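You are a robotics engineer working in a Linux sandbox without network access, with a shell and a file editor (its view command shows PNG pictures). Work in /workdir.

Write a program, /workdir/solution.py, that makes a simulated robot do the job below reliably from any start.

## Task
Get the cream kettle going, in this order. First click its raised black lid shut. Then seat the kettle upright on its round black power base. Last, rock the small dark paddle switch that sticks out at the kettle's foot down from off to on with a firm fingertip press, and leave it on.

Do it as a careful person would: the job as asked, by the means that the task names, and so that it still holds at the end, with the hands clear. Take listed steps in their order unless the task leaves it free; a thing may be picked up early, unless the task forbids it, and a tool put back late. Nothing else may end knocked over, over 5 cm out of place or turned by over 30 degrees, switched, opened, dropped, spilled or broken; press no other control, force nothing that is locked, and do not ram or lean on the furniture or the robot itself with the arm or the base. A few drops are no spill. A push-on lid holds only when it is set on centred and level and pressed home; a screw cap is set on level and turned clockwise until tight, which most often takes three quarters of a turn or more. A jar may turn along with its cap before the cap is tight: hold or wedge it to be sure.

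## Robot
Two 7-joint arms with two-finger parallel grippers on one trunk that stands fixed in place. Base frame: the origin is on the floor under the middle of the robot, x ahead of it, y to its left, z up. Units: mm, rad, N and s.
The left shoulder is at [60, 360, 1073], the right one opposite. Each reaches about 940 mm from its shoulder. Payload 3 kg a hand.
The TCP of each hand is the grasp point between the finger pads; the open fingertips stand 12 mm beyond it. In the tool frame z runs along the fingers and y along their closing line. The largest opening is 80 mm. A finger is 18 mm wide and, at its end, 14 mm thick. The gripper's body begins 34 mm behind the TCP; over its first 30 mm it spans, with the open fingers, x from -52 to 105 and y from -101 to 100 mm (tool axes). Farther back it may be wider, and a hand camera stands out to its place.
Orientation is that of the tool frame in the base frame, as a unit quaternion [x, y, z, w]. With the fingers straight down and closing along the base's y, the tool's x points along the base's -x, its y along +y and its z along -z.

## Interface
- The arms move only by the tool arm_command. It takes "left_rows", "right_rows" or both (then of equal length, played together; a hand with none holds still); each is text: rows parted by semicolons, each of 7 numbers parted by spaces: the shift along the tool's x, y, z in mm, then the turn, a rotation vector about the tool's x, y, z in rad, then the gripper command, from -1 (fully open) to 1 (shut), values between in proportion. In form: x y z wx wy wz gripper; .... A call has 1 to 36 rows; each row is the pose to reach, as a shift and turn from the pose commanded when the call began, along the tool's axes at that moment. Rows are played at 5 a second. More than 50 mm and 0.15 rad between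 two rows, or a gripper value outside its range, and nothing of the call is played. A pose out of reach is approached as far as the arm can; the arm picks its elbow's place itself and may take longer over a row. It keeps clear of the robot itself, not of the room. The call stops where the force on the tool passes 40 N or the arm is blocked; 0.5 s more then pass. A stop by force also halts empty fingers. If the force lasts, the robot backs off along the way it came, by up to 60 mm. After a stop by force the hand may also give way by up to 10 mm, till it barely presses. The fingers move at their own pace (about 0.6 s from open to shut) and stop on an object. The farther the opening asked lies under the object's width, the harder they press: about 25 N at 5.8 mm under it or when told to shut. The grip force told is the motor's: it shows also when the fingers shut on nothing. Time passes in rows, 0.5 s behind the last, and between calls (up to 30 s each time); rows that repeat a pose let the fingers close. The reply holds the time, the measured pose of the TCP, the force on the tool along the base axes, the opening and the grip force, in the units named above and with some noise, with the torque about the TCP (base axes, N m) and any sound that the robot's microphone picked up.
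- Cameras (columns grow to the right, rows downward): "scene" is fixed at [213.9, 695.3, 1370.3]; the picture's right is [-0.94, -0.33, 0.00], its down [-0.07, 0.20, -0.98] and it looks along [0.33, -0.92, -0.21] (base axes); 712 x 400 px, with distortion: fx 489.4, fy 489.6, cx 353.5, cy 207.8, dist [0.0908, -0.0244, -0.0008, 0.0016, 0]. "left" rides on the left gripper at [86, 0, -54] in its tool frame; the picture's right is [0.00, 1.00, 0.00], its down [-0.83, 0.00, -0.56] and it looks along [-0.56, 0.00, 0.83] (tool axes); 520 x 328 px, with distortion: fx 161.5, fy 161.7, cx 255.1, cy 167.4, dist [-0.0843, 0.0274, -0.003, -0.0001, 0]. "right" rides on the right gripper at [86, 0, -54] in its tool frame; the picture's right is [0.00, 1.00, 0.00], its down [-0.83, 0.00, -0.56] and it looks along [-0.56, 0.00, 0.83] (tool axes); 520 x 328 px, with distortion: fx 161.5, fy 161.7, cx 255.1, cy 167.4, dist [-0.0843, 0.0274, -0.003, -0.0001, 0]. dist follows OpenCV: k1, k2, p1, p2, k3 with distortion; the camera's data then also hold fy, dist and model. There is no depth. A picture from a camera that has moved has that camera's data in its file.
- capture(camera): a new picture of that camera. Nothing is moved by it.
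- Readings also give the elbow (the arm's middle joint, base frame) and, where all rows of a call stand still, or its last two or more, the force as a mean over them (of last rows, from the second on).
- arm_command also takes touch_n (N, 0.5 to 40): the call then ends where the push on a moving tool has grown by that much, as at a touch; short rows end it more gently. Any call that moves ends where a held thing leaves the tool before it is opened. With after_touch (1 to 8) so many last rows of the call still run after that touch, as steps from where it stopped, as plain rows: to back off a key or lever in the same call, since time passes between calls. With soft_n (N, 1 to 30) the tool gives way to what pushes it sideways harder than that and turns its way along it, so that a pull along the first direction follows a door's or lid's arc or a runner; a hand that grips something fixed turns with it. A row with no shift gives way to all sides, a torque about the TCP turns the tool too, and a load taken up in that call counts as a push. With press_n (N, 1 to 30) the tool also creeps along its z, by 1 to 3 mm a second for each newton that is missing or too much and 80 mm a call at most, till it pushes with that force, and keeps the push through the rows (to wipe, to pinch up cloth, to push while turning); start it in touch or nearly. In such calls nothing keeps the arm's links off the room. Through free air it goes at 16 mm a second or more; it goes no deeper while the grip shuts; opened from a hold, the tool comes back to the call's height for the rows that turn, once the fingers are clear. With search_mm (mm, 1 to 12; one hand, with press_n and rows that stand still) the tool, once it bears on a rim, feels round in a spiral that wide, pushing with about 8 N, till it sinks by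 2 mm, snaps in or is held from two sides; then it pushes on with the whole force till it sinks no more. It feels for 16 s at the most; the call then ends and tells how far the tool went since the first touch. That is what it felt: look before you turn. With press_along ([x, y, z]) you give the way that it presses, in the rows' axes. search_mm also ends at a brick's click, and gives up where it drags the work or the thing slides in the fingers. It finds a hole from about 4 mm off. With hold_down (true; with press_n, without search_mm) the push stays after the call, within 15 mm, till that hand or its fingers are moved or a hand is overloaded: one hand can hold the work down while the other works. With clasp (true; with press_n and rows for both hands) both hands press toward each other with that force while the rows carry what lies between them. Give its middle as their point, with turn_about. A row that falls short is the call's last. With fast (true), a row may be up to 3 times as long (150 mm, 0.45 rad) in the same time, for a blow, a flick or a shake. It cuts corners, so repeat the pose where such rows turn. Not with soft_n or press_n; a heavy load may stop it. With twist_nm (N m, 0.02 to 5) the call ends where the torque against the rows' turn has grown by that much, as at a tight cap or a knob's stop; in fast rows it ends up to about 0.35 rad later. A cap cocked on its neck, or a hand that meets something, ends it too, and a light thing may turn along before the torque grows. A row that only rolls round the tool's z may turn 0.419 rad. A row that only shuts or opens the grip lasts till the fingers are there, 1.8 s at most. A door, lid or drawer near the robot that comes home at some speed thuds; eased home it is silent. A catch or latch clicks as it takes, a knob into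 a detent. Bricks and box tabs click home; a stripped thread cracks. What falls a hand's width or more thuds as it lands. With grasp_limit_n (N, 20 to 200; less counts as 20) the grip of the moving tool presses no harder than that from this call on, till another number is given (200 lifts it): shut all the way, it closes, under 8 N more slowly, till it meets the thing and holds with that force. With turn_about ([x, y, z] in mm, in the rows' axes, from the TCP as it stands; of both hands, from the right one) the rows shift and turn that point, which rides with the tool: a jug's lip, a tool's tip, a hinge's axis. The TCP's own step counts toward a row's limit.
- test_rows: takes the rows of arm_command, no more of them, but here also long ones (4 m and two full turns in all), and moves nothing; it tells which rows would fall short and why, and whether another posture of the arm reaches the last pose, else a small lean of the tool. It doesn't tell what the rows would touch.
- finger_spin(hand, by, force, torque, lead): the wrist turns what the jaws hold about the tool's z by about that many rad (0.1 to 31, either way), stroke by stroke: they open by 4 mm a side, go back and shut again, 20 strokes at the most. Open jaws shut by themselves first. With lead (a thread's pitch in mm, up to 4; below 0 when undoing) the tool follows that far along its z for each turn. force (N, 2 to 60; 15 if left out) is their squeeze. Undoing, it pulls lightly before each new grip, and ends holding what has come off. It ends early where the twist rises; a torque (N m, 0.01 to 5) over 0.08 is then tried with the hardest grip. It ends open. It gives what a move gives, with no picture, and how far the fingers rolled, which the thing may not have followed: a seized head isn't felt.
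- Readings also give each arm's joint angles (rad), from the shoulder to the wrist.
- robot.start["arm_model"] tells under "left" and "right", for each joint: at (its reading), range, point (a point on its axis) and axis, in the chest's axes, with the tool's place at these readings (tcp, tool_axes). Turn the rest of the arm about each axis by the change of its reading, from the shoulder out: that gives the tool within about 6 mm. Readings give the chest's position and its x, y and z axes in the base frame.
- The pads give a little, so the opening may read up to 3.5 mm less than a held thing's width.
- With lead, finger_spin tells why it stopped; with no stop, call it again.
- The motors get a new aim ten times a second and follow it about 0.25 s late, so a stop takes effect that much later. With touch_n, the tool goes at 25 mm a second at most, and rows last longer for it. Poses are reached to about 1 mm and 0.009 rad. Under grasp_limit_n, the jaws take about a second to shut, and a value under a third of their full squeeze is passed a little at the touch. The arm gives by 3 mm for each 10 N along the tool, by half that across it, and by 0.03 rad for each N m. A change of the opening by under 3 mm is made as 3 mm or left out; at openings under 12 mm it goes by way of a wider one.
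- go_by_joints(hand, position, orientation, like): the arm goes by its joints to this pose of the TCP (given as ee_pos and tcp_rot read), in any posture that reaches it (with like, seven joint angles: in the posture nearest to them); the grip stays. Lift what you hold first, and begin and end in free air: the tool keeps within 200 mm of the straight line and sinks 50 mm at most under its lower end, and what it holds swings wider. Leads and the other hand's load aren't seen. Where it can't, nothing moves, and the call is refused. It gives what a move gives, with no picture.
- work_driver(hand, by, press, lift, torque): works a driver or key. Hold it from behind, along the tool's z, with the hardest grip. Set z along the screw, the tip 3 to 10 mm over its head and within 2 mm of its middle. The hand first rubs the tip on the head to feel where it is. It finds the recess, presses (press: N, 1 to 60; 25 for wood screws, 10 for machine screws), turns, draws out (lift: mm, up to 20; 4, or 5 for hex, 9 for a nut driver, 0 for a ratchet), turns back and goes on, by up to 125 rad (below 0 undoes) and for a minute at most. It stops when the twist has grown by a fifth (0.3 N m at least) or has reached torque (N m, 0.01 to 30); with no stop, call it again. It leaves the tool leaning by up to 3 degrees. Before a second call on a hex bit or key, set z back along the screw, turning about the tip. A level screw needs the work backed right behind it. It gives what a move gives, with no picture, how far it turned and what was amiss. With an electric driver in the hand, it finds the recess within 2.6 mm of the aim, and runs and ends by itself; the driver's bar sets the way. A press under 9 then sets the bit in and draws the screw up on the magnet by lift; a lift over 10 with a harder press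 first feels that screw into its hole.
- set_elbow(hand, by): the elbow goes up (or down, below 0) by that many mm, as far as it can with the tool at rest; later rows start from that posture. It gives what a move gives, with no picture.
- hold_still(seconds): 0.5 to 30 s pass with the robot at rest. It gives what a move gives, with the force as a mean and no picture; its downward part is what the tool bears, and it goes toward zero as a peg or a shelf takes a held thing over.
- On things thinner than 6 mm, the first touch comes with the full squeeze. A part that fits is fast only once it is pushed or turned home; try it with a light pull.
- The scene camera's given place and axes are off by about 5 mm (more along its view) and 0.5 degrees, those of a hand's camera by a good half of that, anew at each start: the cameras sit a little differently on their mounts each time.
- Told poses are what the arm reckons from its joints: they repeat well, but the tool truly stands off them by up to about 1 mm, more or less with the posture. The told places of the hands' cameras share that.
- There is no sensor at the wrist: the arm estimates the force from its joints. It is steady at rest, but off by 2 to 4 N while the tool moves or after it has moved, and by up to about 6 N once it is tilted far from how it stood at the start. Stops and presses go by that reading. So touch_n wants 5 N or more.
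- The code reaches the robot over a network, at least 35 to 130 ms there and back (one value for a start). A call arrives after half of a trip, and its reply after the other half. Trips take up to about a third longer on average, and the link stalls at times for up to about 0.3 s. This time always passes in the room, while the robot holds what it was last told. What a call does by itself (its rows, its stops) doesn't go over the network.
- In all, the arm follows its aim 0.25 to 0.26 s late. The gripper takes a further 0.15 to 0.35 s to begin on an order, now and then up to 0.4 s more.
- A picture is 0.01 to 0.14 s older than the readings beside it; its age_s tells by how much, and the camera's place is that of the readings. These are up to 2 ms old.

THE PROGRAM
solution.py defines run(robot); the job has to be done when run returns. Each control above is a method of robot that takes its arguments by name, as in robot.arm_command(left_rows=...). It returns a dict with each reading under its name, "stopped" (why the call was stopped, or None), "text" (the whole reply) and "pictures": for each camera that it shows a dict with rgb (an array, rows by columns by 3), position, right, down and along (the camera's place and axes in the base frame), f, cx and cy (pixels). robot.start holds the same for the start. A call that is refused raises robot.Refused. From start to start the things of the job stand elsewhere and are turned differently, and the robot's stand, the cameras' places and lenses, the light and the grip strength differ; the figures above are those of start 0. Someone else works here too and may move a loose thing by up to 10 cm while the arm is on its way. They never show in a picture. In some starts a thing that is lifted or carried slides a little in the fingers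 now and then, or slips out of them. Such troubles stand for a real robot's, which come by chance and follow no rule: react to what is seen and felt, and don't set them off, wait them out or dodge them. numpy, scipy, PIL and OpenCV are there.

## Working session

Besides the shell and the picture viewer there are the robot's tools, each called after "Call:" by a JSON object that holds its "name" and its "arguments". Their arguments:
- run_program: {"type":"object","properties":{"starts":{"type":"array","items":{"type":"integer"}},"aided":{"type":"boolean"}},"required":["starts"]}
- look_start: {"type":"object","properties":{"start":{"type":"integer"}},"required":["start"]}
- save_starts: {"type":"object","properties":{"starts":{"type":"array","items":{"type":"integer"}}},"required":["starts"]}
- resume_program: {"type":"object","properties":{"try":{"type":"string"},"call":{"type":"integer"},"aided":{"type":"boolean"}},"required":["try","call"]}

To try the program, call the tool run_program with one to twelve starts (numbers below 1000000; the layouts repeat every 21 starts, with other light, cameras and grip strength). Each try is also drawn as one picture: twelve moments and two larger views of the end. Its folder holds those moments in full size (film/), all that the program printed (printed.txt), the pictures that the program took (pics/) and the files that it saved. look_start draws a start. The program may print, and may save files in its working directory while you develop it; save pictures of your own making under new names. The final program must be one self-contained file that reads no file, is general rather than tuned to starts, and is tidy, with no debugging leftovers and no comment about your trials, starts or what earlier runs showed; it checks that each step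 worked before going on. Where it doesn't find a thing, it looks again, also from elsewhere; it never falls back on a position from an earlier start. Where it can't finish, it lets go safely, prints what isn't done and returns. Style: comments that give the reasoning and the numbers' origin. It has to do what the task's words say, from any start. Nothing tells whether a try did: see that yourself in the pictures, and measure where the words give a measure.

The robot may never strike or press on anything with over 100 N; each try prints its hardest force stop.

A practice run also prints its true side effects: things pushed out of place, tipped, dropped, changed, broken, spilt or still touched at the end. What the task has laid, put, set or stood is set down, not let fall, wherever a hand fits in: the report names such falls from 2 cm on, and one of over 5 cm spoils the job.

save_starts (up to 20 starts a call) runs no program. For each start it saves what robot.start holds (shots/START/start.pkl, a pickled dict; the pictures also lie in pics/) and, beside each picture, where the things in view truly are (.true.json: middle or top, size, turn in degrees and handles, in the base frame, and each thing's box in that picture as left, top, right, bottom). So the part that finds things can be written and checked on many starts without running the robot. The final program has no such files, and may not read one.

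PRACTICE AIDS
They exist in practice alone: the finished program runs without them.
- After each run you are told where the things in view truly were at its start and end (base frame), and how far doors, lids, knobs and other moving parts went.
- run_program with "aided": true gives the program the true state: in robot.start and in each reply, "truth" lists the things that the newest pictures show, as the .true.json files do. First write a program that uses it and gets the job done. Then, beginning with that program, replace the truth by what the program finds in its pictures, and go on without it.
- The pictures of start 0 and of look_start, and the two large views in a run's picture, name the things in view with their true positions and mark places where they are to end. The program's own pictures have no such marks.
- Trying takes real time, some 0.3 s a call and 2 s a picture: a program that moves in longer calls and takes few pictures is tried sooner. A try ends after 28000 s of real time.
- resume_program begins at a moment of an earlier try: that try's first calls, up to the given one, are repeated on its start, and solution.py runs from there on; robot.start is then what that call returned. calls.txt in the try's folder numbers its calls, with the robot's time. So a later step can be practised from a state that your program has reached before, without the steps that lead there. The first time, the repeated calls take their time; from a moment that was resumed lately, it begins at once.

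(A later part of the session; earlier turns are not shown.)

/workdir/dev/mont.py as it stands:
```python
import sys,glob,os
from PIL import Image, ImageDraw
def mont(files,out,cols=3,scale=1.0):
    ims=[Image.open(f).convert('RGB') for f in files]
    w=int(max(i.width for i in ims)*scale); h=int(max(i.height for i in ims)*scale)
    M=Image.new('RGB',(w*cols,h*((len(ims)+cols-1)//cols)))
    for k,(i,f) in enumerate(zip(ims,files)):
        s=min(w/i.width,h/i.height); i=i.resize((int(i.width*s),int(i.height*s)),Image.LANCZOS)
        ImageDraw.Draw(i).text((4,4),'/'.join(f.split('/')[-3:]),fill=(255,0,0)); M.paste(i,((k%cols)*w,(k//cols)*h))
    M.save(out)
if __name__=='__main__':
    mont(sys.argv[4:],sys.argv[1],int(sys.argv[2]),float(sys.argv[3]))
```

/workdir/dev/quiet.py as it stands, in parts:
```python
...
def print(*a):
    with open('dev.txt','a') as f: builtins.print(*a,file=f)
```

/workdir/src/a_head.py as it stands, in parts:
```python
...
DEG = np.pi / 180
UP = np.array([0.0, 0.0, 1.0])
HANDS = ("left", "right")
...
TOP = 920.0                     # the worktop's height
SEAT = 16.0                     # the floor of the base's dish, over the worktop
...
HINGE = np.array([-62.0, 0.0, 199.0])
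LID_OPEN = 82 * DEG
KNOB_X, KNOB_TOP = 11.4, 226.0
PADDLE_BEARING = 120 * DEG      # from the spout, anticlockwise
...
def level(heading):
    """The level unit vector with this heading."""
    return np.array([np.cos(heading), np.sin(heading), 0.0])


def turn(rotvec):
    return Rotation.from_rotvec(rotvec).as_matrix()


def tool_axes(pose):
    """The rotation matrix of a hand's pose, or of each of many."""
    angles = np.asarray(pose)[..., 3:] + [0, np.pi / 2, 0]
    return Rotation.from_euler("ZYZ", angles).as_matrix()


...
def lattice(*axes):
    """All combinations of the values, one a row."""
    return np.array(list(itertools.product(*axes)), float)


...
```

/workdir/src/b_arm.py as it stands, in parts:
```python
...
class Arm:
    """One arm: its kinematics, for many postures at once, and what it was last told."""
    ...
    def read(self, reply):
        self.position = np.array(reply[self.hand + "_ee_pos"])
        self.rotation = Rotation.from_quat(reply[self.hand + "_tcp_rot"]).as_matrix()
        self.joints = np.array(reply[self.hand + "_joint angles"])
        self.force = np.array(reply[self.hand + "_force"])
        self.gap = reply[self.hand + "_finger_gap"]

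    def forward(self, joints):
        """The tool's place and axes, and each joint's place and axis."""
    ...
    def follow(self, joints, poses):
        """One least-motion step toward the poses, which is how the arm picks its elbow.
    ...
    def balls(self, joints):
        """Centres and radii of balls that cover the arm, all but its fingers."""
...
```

View /workdir/m.png

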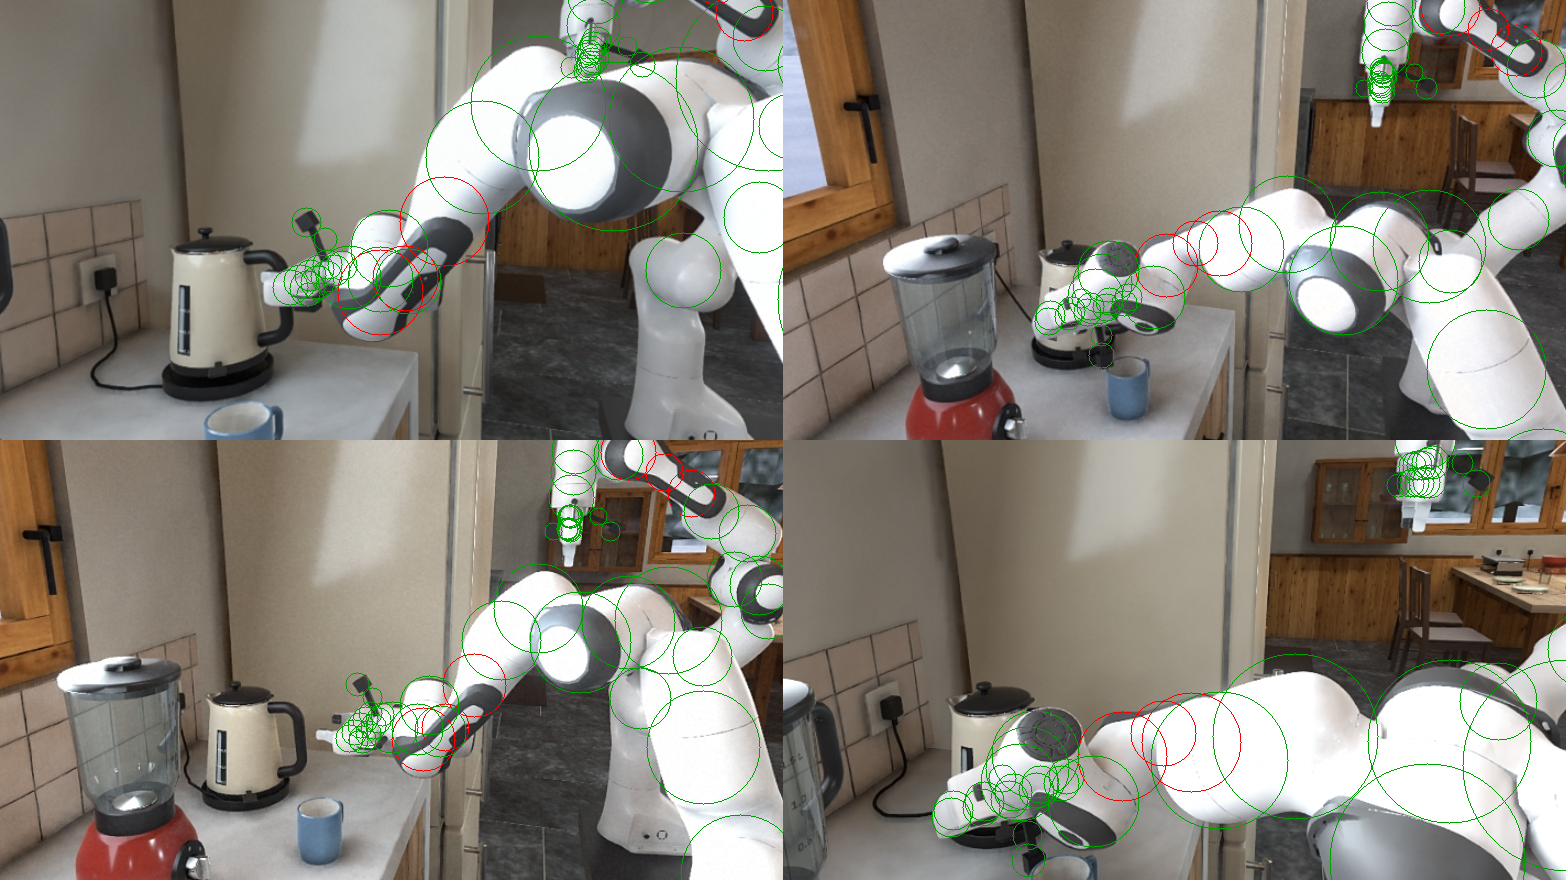

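```bash
cd /workdir && cat > src/d_plan.py <<'E'
# ---------------------------------------------------------------- planning

ROW_SHIFT, ROW_TURN = 40.0, 0.13    # a little under the 50 mm and 0.15 rad that a row may have
# Pinched, the kettle swings in the fingers.  So they shut behind the handle's
# bar, in the gap between it and the body, and the kettle hangs in that cage.
CAGE = np.array([-104.0, 0.0, 140.0])
# Lifted by 45 mm it slides 10 mm in the cage: its foot then clears the base's
# rim by 13 mm, and is low enough to land upright if it slips out.
LIFT = 45.0
STAND_OFF = 90.0                    # from here the camera sees the foot past the gripper
TRAVEL = TOP + 330                  # at this height the hand passes over the shut kettle
# Balls that cover the carried kettle, in its own axes: body and paddle.
KETTLE_BALLS = np.array([(0, 0, 50, 84), (0, 0, 150, 80), (*112 * level(PADDLE_BEARING)[:2], 22, 18)])


def pose_at(point, heading, pitch, roll):
    return np.r_[point, heading, pitch, roll]


def between(first, last, shift=ROW_SHIFT):
    """Evenly spaced poses, a row apart, from after first up to last."""
    change = last - first
    rows = max(np.linalg.norm(change[..., :3], axis=-1).max() / shift,
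               np.abs(change[..., 3:]).sum(-1).max() / ROW_TURN, 1)
    return np.linspace(first, last, int(np.ceil(rows)) + 1)[1:]


def parked(arm, roll):
    """High up before the arm's own shoulder, out of the other's way, fingers down."""
    return pose_at([250, 330 * arm.side, 1400], 0, 90 * DEG, roll)


def lid_way(arm, foot, heading):
    """The poses that lead behind the open lid, and those that take it over and down.

    The fingertips follow the knob's arc, 77 mm along the lid and 40 mm out of it.
    """
    ahead, pitch = level(heading), 40 * DEG
    along = np.cos(pitch) * ahead - np.sin(pitch) * UP

    def at_knob(angle, out):
        x, _, z = HINGE + turn([0, -angle, 0]) @ [77, 0, out]
        return pose_at(foot + x * ahead + z * UP - 8 * along, heading, pitch, arm.camera_up)

    approach = [pose_at(foot - 220 * ahead + 380 * UP, heading, 70 * DEG, arm.camera_up),
                pose_at(foot - 190 * ahead + 300 * UP, heading, pitch, arm.camera_up),
                at_knob(LID_OPEN, 70)]
    arc = [at_knob(angle * DEG, 40) for angle in (82, 70, 55, 40, 25, 10)] + [at_knob(0, 52)]
    return approach, arc


def survey_pose(arm, foot, heading, base):
    """Over the kettle, part of the way to the base, where the camera sees down on both."""
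    point = foot + 0.3 * (base - foot) - 60 * level(heading)
    return pose_at([*point[:2], TOP + 305], heading, 25 * DEG, arm.camera_up)


def cage_pose(arm, foot, heading, back=0.0, up=0.0):
    point = foot + (CAGE[0] - back) * level(heading) + (CAGE[2] + up) * UP
    return pose_at(point, heading, 0, arm.camera_up)


def handle_way(arm, foot, heading):
    """From above down to behind the handle."""
    above = cage_pose(arm, foot, heading, STAND_OFF, 150)
    above[4] = 20 * DEG
    return [above, cage_pose(arm, foot, heading, STAND_OFF)]


def carry_way(arm, foot, heading, base, swerve, final):
    """Up, then over the base with the final heading, by a point swerve mm left of halfway."""
    foot = np.r_[foot[:2], TOP]
    aside = np.cross(UP, base - foot) / max(np.linalg.norm(base - foot), 200)
    return [cage_pose(arm, foot, heading, up=LIFT),
            cage_pose(arm, (foot + base) / 2 + swerve * aside, (heading + final) / 2, up=LIFT),
            cage_pose(arm, base, final, up=LIFT)]


def switch_way(arm, foot, heading, slant, pitch, roll):
    """High over the paddle, 25 mm over it, and on it, the fingers slant off the kettle's radius.

    The tips end 12 mm beyond the TCP and are 18 mm wide.  Their lower edge is aimed
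    116 mm from the kettle's axis, on the outer half of the paddle (97 to 126 mm).
    """
    pad = foot + 116 * level(heading + PADDLE_BEARING) + 24 * UP
    facing = heading + PADDLE_BEARING - np.pi + slant
    along = np.cos(pitch) * level(facing) - np.sin(pitch) * UP
    under = -np.sin(pitch) * level(facing) - np.cos(pitch) * UP
    on = pad - 12 * along - 9 * under
    high = np.r_[(on - 70 * level(facing))[:2], TRAVEL]
    return [pose_at(point, facing, pitch, roll) for point in (high, on + 25 * UP, on)]


def kettle_posts(foot, heading):
    """Upright posts (x, y, radius, top) that cover the standing kettle: cone, knob, handle."""
    return [(*(foot + x * level(heading))[:2], radius, foot[2] + top) for x, radius, top in
            [(0, 79, 45), (0, 75, 100), (0, 70, 205), (KNOB_X, 12, KNOB_TOP),
             (-80, 13, 192), (-102, 13, 192), (-124, 13, 180)]]


def post_gaps(centres, radii, posts):
    """How far the nearest ball stays from the nearest post, for each posture."""
    posts = np.array(posts, float).reshape(-1, 4)
    out = np.linalg.norm(centres[:, :, None, :2] - posts[:, :2], axis=-1) - posts[:, 2]
    gaps = corner_gap(out, centres[:, :, None, 2] - posts[:, 3]) - radii[:, None]
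    return gaps.min((1, 2), initial=np.inf)


def corner_gap(a, b):
    """The distance from the quadrant where a and b are both negative; below 0 within it."""
    return np.hypot(np.maximum(a, 0), np.maximum(b, 0)) + np.minimum(np.maximum(a, b), 0)


class Rehearsal:
    """Plays many ways at once on an arm's model and keeps each way's tightest margins.

    A margin is 1 where there is ample room and 0 where there is none.
    """

    def __init__(self, arm, world, count):
        self.arm, self.world = arm, world
        self.joints = np.tile(arm.joints, (count, 1))
        self.poses = np.tile(arm.pose, (count, 1))
        self.margins = np.ones((count, 7))

    def play(self, ways, kettle=(), loaded=False):
        ways = np.array(ways, float)
        ways = np.broadcast_to(ways, (len(self.poses), *ways.shape[-2:]))
        for goal in ways.transpose(1, 0, 2):
            for poses in between(self.poses, goal):
                self.joints, _ = self.arm.follow(self.joints, poses)
                self.joints, miss = self.arm.follow(self.joints, poses)
                self.margins = np.minimum(self.margins, self.measure(poses, miss, kettle, loaded))
            self.poses = goal
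        return self

    def measure(self, poses, miss, kettle, loaded):
        arm, corner = self.arm, self.world.corner
        centres, radii = arm.balls(self.joints)
        ahead, left = ((centres[..., :2] - corner[:2]) @ level(corner[2] + a)[:2] for a in (0, np.pi / 2))
        worktop = (corner_gap(-ahead, centres[..., 2] - TOP) - radii).min(1)
        # The fridge begins where the worktop ends, and with its handle stands out by 150 mm.
        fridge = (corner_gap(-ahead - 150, left) - radii).min(1)
        things = post_gaps(centres, radii, self.world.posts)
        if loaded:
            # In the level hand the kettle's x is the tool's z, its y the tool's -y, its z the tool's x.
            local = (KETTLE_BALLS[:, :3] - CAGE)[:, ::-1] * [1, -1, 1]
            load = poses[:, None, :3] + local @ tool_axes(poses).transpose(0, 2, 1)
            things = np.minimum(things, post_gaps(load, KETTLE_BALLS[:, 3], self.world.posts))
        limits = np.minimum(self.joints - arm.low, arm.high - self.joints).min(1)
        # The worktop and the kettle are known to a few mm, the other things to some 20 mm.
        # With its fourth joint at 0.47 rad the arm is stretched straight.
        return np.c_[worktop / 20, post_gaps(centres, radii, kettle) / 20, things / 60, fridge / 60,
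                     limits / 0.2, (self.joints[:, 3] - 0.47) / 0.5, 1 - miss / 15]

    def costs(self):
        """Below 100 for the ways that can be gone, and the lower the more room they have."""
        short = 1 - self.margins
        return (np.minimum(short, 3) ** 2).sum(1) + 100 * (short > 1).any(1)


def plan_press(arms, world, foot, heading):
    """The cost, the arm and the (slant, pitch, roll) of the best way to the switch."""
    plans = []
    for arm in arms:
        options = lattice(np.array([-20, 0, 20, 40, 60]) * DEG, np.array([30, 40, 50, 60, 70]) * DEG,
                          [0, arm.camera_up])
        rehearsal = Rehearsal(arm, world, len(options))
        ways = [switch_way(arm, foot, heading, *option) for option in options]
        rehearsal.play([way[:1] for way in ways])
        rehearsal.play([way[1:] + [way[2] - [0, 0, 10, 0, 0, 0]] for way in ways], kettle_posts(foot, heading))
        costs = rehearsal.costs() + 0.1 * options[:, 0] ** 2
        plans.append((costs.min(), arm, options[costs.argmin()], rehearsal.margins[costs.argmin()]))
    return min(plans, key=lambda plan: plan[0])
E
cat > dev/t_plan.py <<'E'
import sys,pickle,json,time,types
exec(''.join(open('src/'+f).read() for f in ('a_head.py','b_arm.py','d_plan.py')))
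np.set_printoptions(precision=2,suppress=True,linewidth=190)
def truthworld(s):
    T={t['name']+('2' if t['name']=='kettle base' and 'top' not in t else ''):t for c in ('scene','left','right') for t in json.load(open(f'shots/{s}/pics/000_{c}.true.json'))['things']}
    hd=(T['kettle']['yaw']+360)%360*DEG-np.pi; K=np.array(T['kettle']['centre'])+31.3*level(hd); K[2]=TOP
    B=np.array(T['kettle base']['top']); B[2]=TOP; R=turn([0,0,hd]); at=lambda x,y:(K+R@[x,y,0])[:2]
    return K,hd,B,types.SimpleNamespace(corner=np.r_[at(-80,-305),hd],posts=[(*at(21,272),45,TOP+90),(*at(5,215),22,TOP+80),(*at(220,470),100,TOP+385),(*at(220,375),25,TOP+345)])
if __name__=='__main__':
  for s in map(int,sys.argv[1:]):
    st=pickle.load(open(f'shots/{s}/start.pkl','rb')); arms=[Arm(st,h) for h in HANDS]; K,hd,B,w=truthworld(s); t0=time.time()
    finals=hd+np.array([-30,-15,0,15,30,45,60])*DEG; seat=B+SEAT*UP
    P=[plan_press(arms,w,seat,f) for f in finals]
    print('layout',s,'K',K[:2],'B',B[:2],'rel',(turn([0,0,-hd])@(B-K))[:2]); print('  press',np.array([p[0] for p in P]))
    best=[]
    for arm in arms:
        opts=lattice([0,-70,70],range(len(finals))); r=Rehearsal(arm,w,len(opts)); a,b=lid_way(arm,K,hd)
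        r.play(a+b+[survey_pose(arm,K,hd,B)]+handle_way(arm,K,hd)+[cage_pose(arm,K,hd)]); m0=r.margins[0].copy()
        r.play([carry_way(arm,K,hd,B,o[0],finals[int(o[1])]) for o in opts],loaded=True)
        r.play([[cage_pose(arm,seat,finals[int(o[1])])]+handle_way(arm,seat,finals[int(o[1])])[::-1] for o in opts])
        c=r.costs(); print('  ',arm.hand,m0,c.reshape(3,-1).min(0))
        tot=c+np.array([P[int(o[1])][0] for o in opts]); i=tot.argmin(); best.append((tot[i],arm.hand,opts[i][0],(finals[int(opts[i][1])]-hd)/DEG,r.margins[i],P[int(opts[i][1])]))
    b=min(best,key=lambda x:x[0]); print('  => %.2f %s swerve %d turn %.0f'%b[:4],b[4],'press',b[5][1].hand,b[5][2]/DEG,b[5][3],'%.1fs'%(time.time()-t0))
E
export OMP_NUM_THREADS=1; python3 dev/t_plan.py $(seq 0 20)
```

```text
layout 0 K [580.3 -70. ] B [ 833. -154.] rel [252.7 -84. ]
  press [1.26 0.04 0.03 0.02 0.02 0.02 0.01]
   left [1.   1.   1.   1.   1.   1.   0.52] [109.65   0.57   0.23   0.27 112.71 125.55 126.14]
   right [1.   1.   1.   0.24 1.   1.   0.16] [  1.47   1.28 101.82 111.74 115.7  119.   119.62]
  => 0.26 left swerve 0 turn 0 [1.   1.   1.   1.   1.   1.   0.52] press left [ 0. 60.  0.] [1.   0.87 1.   1.   1.   1.   0.9 ] 5.2s
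layout 1 K [630.3 -20. ] B [841.  -9.] rel [210.7  11. ]
  press [0.68 0.06 0.1  0.14 0.04 0.03 0.02]
   left [1.   1.   1.   1.   1.   1.   0.37] [110.77 102.04   0.4    0.4    0.4  112.24 124.09]
   right [1.   1.   1.   0.87 1.   1.   0.29] [  0.68   0.65   0.53 102.85 111.75 115.55 119.24]
  => 0.44 left swerve -70 turn 30 [1.   1.   1.   0.95 1.   1.   0.37] press left [20. 60.  0.] [1.   0.88 1.   1.   1.   1.   0.9 ] 5.7s
layout 2 K [630.3 -20. ] B [937.  58.] rel [306.7  78. ]
  press [104.32   2.01   0.35   0.11   0.05   0.04   0.03]
   left [1.  1.  1.  1.  1.  1.  0.4] [111.45 108.16   0.63   0.36   0.36 122.6  124.22]
   right [1.   1.   1.   0.54 1.   1.   0.31] [112.02   0.98   1.35 102.64 111.71 111.72 113.24]
  => 0.41 left swerve 0 turn 30 [1.  1.  1.  1.  1.  1.  0.4] press left [-20.  60.   0.] [1.   0.88 0.88 1.   1.   1.   0.89] 5.7s
layout 3 K [680.3 -70. ] B [884. 167.] rel [203.7 237. ]
  press [109.78 106.38 103.52 101.9  101.89 101.9  101.89]
   left [1.   1.   1.   1.   1.   1.   0.51] [111.45 110.71 101.81   0.66   0.76   0.9  113.67]
   right [1.   1.   1.   1.   1.   1.   0.24] [114.2  118.73   1.2    0.94 110.52 112.99 110.54]
  => 102.55 left swerve -70 turn 15 [1.   1.   0.4  1.   1.   1.   0.46] press left [20. 60.  0.] [ 1.    0.88 -0.36  1.    1.    1.    0.9 ] 6.1s
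layout 4 K [ 580.3 -120. ] B [844.  18.] rel [263.7 138. ]
  press [103.56 102.28   1.87   0.76   0.75   0.36   0.16]
   left [1.  1.  1.  1.  1.  1.  0.6] [110.82 103.2    0.53   0.21   0.16 107.39 122.19]
   right [1.   1.   1.   0.79 0.47 1.   0.06] [  1.9    1.7    1.31 102.05 110.33 110.28 111.46]
  => 0.92 left swerve -70 turn 30 [1.  1.  1.  1.  1.  1.  0.6] press left [-20.  60.   0.] [1.   0.88 0.15 1.   1.   1.   0.9 ] 7.0s
layout 5 K [630.3 -70. ] B [ 917. -109.] rel [286.7 -39. ]
  press [103.76   1.1    0.21   0.03   0.02   0.02   0.01]
   left [1.   1.   1.   1.   1.   1.   0.51] [110.03   0.93   0.24   0.46 110.97 125.43 113.04]
   right [1.   1.   1.   0.43 1.   1.   0.19] [  1.06   0.99   1.07 111.2  113.91 119.   119.  ]
  => 0.45 left swerve 0 turn 0 [1.   1.   1.   1.   1.   1.   0.51] press left [20. 60.  0.] [1.   0.88 1.   1.   1.   0.59 0.86] 6.4s
layout 6 K [530.13 360.13] B [732. 654.] rel [350.54  65.05]
  press [0.82 0.75 0.12 0.08 0.04 0.03 0.04]
   left [1.   1.   1.   1.   1.   1.   0.57] [110.95 102.83   0.5    0.18   0.18   0.52 104.49]
   right [ 1.    1.    1.    1.    0.81  0.75 -0.69] [122.39 114.74 113.83 115.99 113.06 118.8  113.14]
  => 0.22 left swerve 0 turn 30 [1.   1.   1.   1.   1.   1.   0.57] press left [20. 60.  0.] [1.   0.88 0.94 1.   1.   1.   0.89] 6.2s
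layout 7 K [630.3 -70. ] B [884.   8.] rel [253.7  78. ]
  press [102.23   0.64   0.24   0.14   0.23   0.06   0.03]
   left [1.  1.  1.  1.  1.  1.  0.5] [110.96 103.21   0.43   0.25   0.25 111.41 126.9 ]
   right [1.   1.   1.   0.65 1.   1.   0.25] [  1.26   0.83   0.69 102.61 110.46 111.47 113.81]
  => 0.38 left swerve -70 turn 15 [1.  1.  1.  1.  1.  1.  0.5] press left [-20.  60.   0.] [1.   0.88 0.69 1.   1.   1.   0.87] 6.0s
layout 8 K [630.3 -70. ] B [ 944. -115.] rel [313.7 -45. ]
  press [105.08   1.1    0.38   0.06   0.07   0.02   0.01]
   left [1.   1.   1.   1.   1.   1.   0.49] [110.1    0.93   0.27 102.73 124.8  113.75 122.69]
   right [1.   1.   1.   1.   1.   1.   0.22] [  0.92   1.05   1.11 111.12 117.83 119.   119.  ]
  => 0.65 left swerve -70 turn 0 [1.   1.   1.   1.   1.   0.92 0.49] press right [  40.   30. -180.] [1.   0.49 1.   0.82 1.   0.83 0.89] 7.0s
layout 9 K [630.3 -70. ] B [ 940. -166.] rel [309.7 -96. ]
  press [113.13   1.5    0.54   0.24   0.11   0.18   0.38]
   left [1.   1.   1.   1.   1.   1.   0.53] [126.33 101.35 105.95 110.78 114.77 113.56 113.11]
   right [1.   1.   1.   0.49 1.   1.   0.15] [  1.49   1.26 102.17 113.16 116.1  119.01 119.  ]
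  => 2.76 right swerve -70 turn -15 [1.   1.   1.   0.26 1.   1.   0.15] press left [ 40.  30. 180.] [1.   0.52 0.64 1.   0.77 0.01 0.75] 6.4s
layout 10 K [ 630.3 -120. ] B [ 871. -182.] rel [240.7 -62. ]
  press [102.78   0.49   0.05   0.02   0.01   0.02   0.01]
   left [1.   1.   1.   1.   1.   1.   0.58] [110.     0.52   0.18 103.52 115.62 122.06 125.66]
   right [1.   1.   1.   1.   0.96 1.   0.05] [  0.91   0.91 101.54 110.69 113.77 119.   119.07]
  => 0.22 left swerve 0 turn 0 [1.   1.   1.   1.   1.   1.   0.58] press left [20. 60.  0.] [1.   0.88 1.   1.   1.   0.9  0.9 ] 5.4s
layout 11 K [630.3 -20. ] B [891. -31.] rel [260.7 -11. ]
  press [1.31 0.28 0.03 0.02 0.02 0.02 0.01]
   left [1.   1.   1.   1.   1.   1.   0.44] [110.59 101.98   0.33   0.31   0.76 113.11 126.16]
   right [1.   1.   1.   0.85 1.   1.   0.27] [  0.95   1.05   0.84 104.56 114.5  117.13 119.  ]
  => 0.34 left swerve 0 turn 15 [1.   1.   1.   1.   1.   1.   0.44] press left [ 0. 60.  0.] [1.   0.87 1.   1.   1.   1.   0.91] 6.7s
layout 12 K [630.3 -70. ] B [898. 185.] rel [267.7 255. ]
  press [110.3  108.52 107.08 103.09 102.04   1.91 101.24]
   left [1.   1.   1.   1.   1.   1.   0.49] [111.47 111.82 103.21   1.07   0.7    0.7  122.44]
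   right [1.   1.   1.   1.   1.   1.   0.32] [114.15 111.68 102.21   1.24 110.44 113.29 110.55]
  => 2.60 left swerve -70 turn 45 [1.   1.   0.34 1.   1.   1.   0.49] press left [ 40.  50. 180.] [1.   0.04 0.04 1.   1.   1.   0.89] 6.9s
layout 13 K [680.3 -20. ] B [881.  80.] rel [200.7 100. ]
  press [102.53   0.81   0.89 101.54 101.25   0.6    0.2 ]
   left [1.   1.   1.   1.   1.   1.   0.45] [111.39 109.92   0.62   0.3    0.3  101.87 115.56]
   right [1.   1.   1.   1.   1.   1.   0.39] [111.16   0.57   0.4  101.07 110.11 110.85 113.03]
  => 1.29 right swerve -70 turn 0 [1.   1.   0.85 1.   1.   1.   0.39] press left [ 0. 60.  0.] [1.   0.87 0.07 1.   1.   1.   0.87] 6.2s
layout 14 K [680.3 -70. ] B [903. -26.] rel [222.7  44. ]
  press [1.77 0.7  0.36 0.39 0.07 0.02 0.02]
   left [1.   1.   1.   1.   1.   1.   0.49] [110.87 102.31   0.34   0.27   0.72 113.96 119.63]
   right [ 1.    1.    1.   -0.13  1.    1.    0.24] [102.18 101.88 101.86 105.06 111.42 113.07 115.64]
  => 0.65 left swerve 0 turn 15 [1.   1.   1.   1.   1.   1.   0.49] press left [-20.  60.   0.] [1.   0.88 0.44 1.   1.   0.87 0.83] 6.9s
layout 15 K [630.3 -70. ] B [874. -38.] rel [243.7  32. ]
  press [1.45 0.05 0.04 0.08 0.04 0.02 0.02]
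   left [1.   1.   1.   1.   1.   1.   0.58] [110.7  101.85   0.32   0.17   0.29 110.72 122.18]
   right [1.   1.   1.   0.61 1.   1.   0.2 ] [  1.11   0.82   0.79 103.5  111.88 113.95 117.18]
  => 0.25 left swerve 0 turn 15 [1.   1.   1.   1.   1.   1.   0.58] press left [-20.  60.   0.] [1.   0.88 0.8  1.   1.   1.   0.87] 6.8s
layout 16 K [ 580.3 -120. ] B [795. -28.] rel [214.7  92. ]
  press [101.4    0.83   0.54   1.01   0.94   0.45   0.12]
   left [1.   1.   1.   1.   1.   1.   0.52] [110.72 101.58   0.38   0.23   0.23 109.99 120.  ]
   right [1.   1.   1.   0.81 0.45 1.   0.09] [  1.71   1.33   1.18 102.51 110.04 111.16 118.83]
  => 0.92 left swerve -70 turn 0 [1.   1.   0.89 1.   1.   1.   0.39] press left [ 0. 60.  0.] [1.   0.87 0.29 1.   1.   1.   0.9 ] 7.0s
layout 17 K [630.3 -70. ] B [866. -87.] rel [235.7 -17. ]
  press [1.39 0.06 0.03 0.02 0.02 0.02 0.01]
   left [1.   1.   1.   1.   1.   1.   0.57] [110.3  101.03   0.23   0.19 110.82 124.55 114.73]
   right [1.  1.  1.  1.  1.  1.  0.2] [  0.71   0.66   0.7  110.75 112.2  117.7  119.23]
  => 0.21 left swerve 0 turn 15 [1.   1.   1.   1.   1.   1.   0.57] press left [ 0. 60.  0.] [1.   0.87 0.99 1.   1.   1.   0.91] 6.1s
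layout 18 K [630.3 -70. ] B [887. 140.] rel [256.7 210. ]
  press [107.38 105.7  104.26 101.93   1.97 101.81   1.32]
   left [1.   1.   1.   1.   1.   1.   0.43] [111.2  110.7  101.54   0.45   0.38   0.32 115.86]
   right [1.   1.   1.   1.   1.   1.   0.21] [116.1    1.49   1.16   0.83 110.36 116.14 110.56]
  => 2.35 left swerve -70 turn 30 [1.   1.   0.75 1.   1.   1.   0.43] press left [ 40.  50. 180.] [1.   0.04 0.01 1.   1.   1.   0.88] 5.6s
layout 19 K [ 630.3 -120. ] B [ 853. -155.] rel [222.7 -35. ]
  press [1.52 0.19 0.03 0.03 0.02 0.02 0.01]
   left [1.  1.  1.  1.  1.  1.  0.6] [110.09   0.62   0.16   0.17 111.41 120.69 121.99]
   right [1.   1.   1.   0.7  0.94 1.   0.1 ] [  0.92   0.9  101.26 110.25 112.46 119.   119.  ]
  => 0.19 left swerve 0 turn 0 [1.  1.  1.  1.  1.  1.  0.6] press left [ 0. 60.  0.] [1.   0.87 1.   1.   1.   0.95 0.88] 6.1s
layout 20 K [ 630.3 -120. ] B [838. -24.] rel [207.7  96. ]
  press [102.35   0.83   0.71 101.26 101.11   0.53   0.16]
   left [1.   1.   1.   1.   1.   1.   0.57] [110.73 101.84   0.36   0.18   0.18 120.47 124.61]
   right [1.   1.   1.   1.   0.95 1.   0.07] [  1.41   1.05   0.88 102.87 110.   110.93 113.31]
  => 1.07 left swerve -70 turn 0 [1.   1.   0.87 1.   1.   1.   0.41] press left [ 0. 60.  0.] [1.   0.87 0.18 1.   1.   1.   0.89] 5.4s
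```

```bash
cd /workdir && cat > dev/t_plan2.py <<'E'
import sys; sys.argv=sys.argv[:1]+sys.argv[1:]
__name__='x'; exec(open('dev/t_plan.py').read())
for s,h,ds in ((9,'right',(-15,0,15)),(9,'left',(-15,0)),(8,'right',(0,15)),(3,'left',(30,45,60,75)),(3,'right',(30,45,60)),(20,'left',(30,45,60)),(20,'right',(15,30))):
    st=pickle.load(open(f'shots/{s}/start.pkl','rb')); arm=Arm(st,h); K,hd,B,w=truthworld(s)
    for d in ds:
        r=Rehearsal(arm,w,1); a,b=lid_way(arm,K,hd)
        r.play(a+b+[survey_pose(arm,K,hd,B)]+handle_way(arm,K,hd)+[cage_pose(arm,K,hd)])
        if d==ds[0]: print(s,h,'grasp',r.joints[0],'elbow',arm.forward(r.joints)[2][0,3],'wrist',arm.forward(r.joints)[2][0,5],r.margins[0])
        r.margins[:]=1
        r.play(carry_way(arm,K,hd,B,0,d*DEG),loaded=True); P=arm.forward(r.joints)[2][0]
        print('   ',d,r.joints[0],'elbow',P[3],'wrist',P[5],r.margins[0])
E
export OMP_NUM_THREADS=1; python3 dev/t_plan2.py; python3 dev/mont.py m.png 2 1.3 shots/3/pics/000_scene.png shots/12/pics/000_scene.png shots/3/pics/000_left.png shots/9/pics/000_right.png
```

```text
9 right grasp [ 0.19 -0.08  0.57  2.55 -2.25  1.09 -0.46] elbow [  95.56 -307.65 1393.41] wrist [ 319.3  -109.14 1138.75] [1.   1.   1.   0.49 1.   1.   0.15]
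    -15 [ 0.05  0.57  0.39  1.6  -2.3   0.93 -0.85] elbow [ 293.04 -315.53 1297.67] wrist [ 622.52 -149.24 1163.1 ] [1.   1.   1.   0.37 1.   1.   0.78]
    0 [-0.02  0.5   0.35  1.65 -2.67  0.66 -0.55] elbow [ 280.91 -336.69 1312.6 ] wrist [ 628.99 -211.88 1180.02] [ 1.    1.    1.   -0.    0.94  1.    0.85]
    15 [-0.1   0.5   0.36  1.63 -2.86  0.53 -0.09] elbow [ 280.83 -353.54 1313.72] wrist [ 640.44 -253.5  1191.26] [ 1.    1.    1.   -0.37  0.    1.   -6.09]
9 left grasp [ 0.76  0.2   0.21  2.23 -2.07  1.22 -0.64] elbow [ 151.18  248.33 1365.98] wrist [ 319.35  -17.44 1130.6 ] [1.   1.   1.   1.   1.   1.   0.53]
    -15 [ 0.5   1.03  0.15  0.78 -2.27  0.41 -0.96] elbow [ 329.1   199.3  1164.45] wrist [ 658.    -15.33 1155.66] [1.   1.   1.   1.   1.   0.61 0.56]
    0 [ 0.59  1.21  0.22  0.53 -1.96  0.72 -1.33] elbow [ 318.65  163.83 1107.89] wrist [ 628.26  -77.28 1126.01] [1.   1.   1.   1.   1.   0.12 0.32]
8 right grasp [ 0.33 -0.07  0.44  2.55 -2.25  1.1  -0.47] elbow [  97.86 -310.31 1393.48] wrist [ 319.33 -109.8  1138.63] [1.   1.   1.   1.   1.   1.   0.22]
    0 [ 0.14  0.55  0.25  1.57 -2.56  0.67 -0.61] elbow [ 288.38 -307.89 1300.43] wrist [ 633.02 -165.73 1177.07] [1.   1.   1.   0.49 1.   1.   0.76]
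    15 [ 0.06  0.54  0.25  1.55 -2.86  0.5  -0.16] elbow [ 288.8  -325.16 1303.28] wrist [ 646.71 -208.49 1191.51] [ 1.    1.    1.    0.14  0.    1.   -3.7 ]
3 left grasp [ 0.69  0.28  0.21  2.12 -2.14  1.16 -0.65] elbow [ 176.53  241.8  1354.39] wrist [ 369.27  -16.64 1130.08] [1.   1.   1.   1.   1.   1.   0.51]
    30 [ 0.47  0.53  0.04  1.64 -1.91  1.14 -0.91] elbow [ 262.98  251.99 1305.11] wrist [ 579.87   71.7  1159.08] [ 1.    1.   -0.25  1.    1.    1.    0.91]
    45 [ 0.53  0.75  0.07  1.3  -1.71  1.41 -1.09] elbow [ 294.83  215.   1247.91] wrist [ 608.81    2.31 1145.76] [ 1.    1.   -0.18  1.    1.    1.    0.78]
    60 [ 0.6   1.31  0.06  0.37 -1.62  1.67 -1.46] elbow [ 326.11  170.33 1074.51] wrist [ 645.67  -54.5  1114.32] [ 1.    1.   -0.16  1.    1.   -0.2   0.23]
    75 [ 0.63  0.63  0.13  1.51 -1.59  2.08 -1.  ] elbow [ 255.93  201.89 1281.26] wrist [ 520.27  -55.17 1146.01] [  1.     1.     0.02   1.     0.56  -0.51 -19.13]
3 right grasp [ 0.37  0.03  0.31  2.43 -2.34  1.07 -0.47] elbow [ 134.39 -304.26 1386.12] wrist [ 369.35 -110.29 1138.19] [1.   1.   1.   1.   1.   1.   0.24]
    30 [ 0.34  0.78  0.34  1.17 -2.86  0.37 -0.39] elbow [ 313.59 -241.82 1241.59] wrist [ 631.1   -17.26 1186.35] [ 1.    1.   -0.25  1.    0.    1.   -1.29]
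    45 [ 0.17  0.86  0.57  1.1  -2.86  0.29  0.19] elbow [ 332.86 -266.98 1226.64] wrist [ 654.55  -43.84 1194.74] [  1.     1.    -0.18   0.78   0.     1.   -14.96]
    60 [ 0.26  0.82  0.35  1.2  -2.86  0.55  0.91] elbow [ 328.08 -260.82 1231.12] wrist [ 655.24  -58.46 1151.65] [  1.     1.    -0.16   0.88   0.     1.   -27.99]
20 left grasp [ 0.76  0.31  0.29  2.08 -2.03  1.27 -0.71] elbow [ 169.66  224.25 1349.14] wrist [ 319.32  -62.82 1126.85] [1.   1.   1.   1.   1.   1.   0.57]
    30 [ 0.67  0.8   0.18  1.23 -1.8   1.41 -1.12] elbow [ 272.03  171.6  1234.94] wrist [ 529.04 -110.84 1143.33] [1.   1.   0.83 1.   1.   1.   0.72]
    45 [ 0.84  1.6   0.17  0.1  -1.77  1.6  -1.66] elbow [259.08 117.68 981.97] wrist [ 526.5  -168.44 1011.03] [-1.15  1.    0.99  1.    0.   -0.73 -0.17]
    60 [ 0.72  0.63  0.26  1.51 -1.75  2.09 -1.03] elbow [ 233.91  177.78 1280.94] wrist [ 437.77 -131.74 1151.09] [  1.     1.     1.     1.     1.     0.47 -16.51]
20 right grasp [ 0.21 -0.17  0.45  2.64 -2.35  1.03 -0.39] elbow [  72.45 -320.71 1397.11] wrist [ 319.29 -153.24 1141.53] [1.   1.   1.   1.   0.95 1.   0.07]
    15 [ 0.13  0.33  0.35  1.89 -2.83  0.68 -0.36] elbow [ 231.9  -309.68 1346.16] wrist [ 545.68 -134.75 1187.29] [1.   1.   0.73 1.   0.18 1.   0.75]
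    30 [ 0.07  0.33  0.33  1.89 -2.86  0.63  0.1 ] elbow [ 233.27 -320.84 1347.13] wrist [ 559.96 -171.55 1188.13] [ 1.    1.    0.83  1.    0.    1.   -9.32]
```

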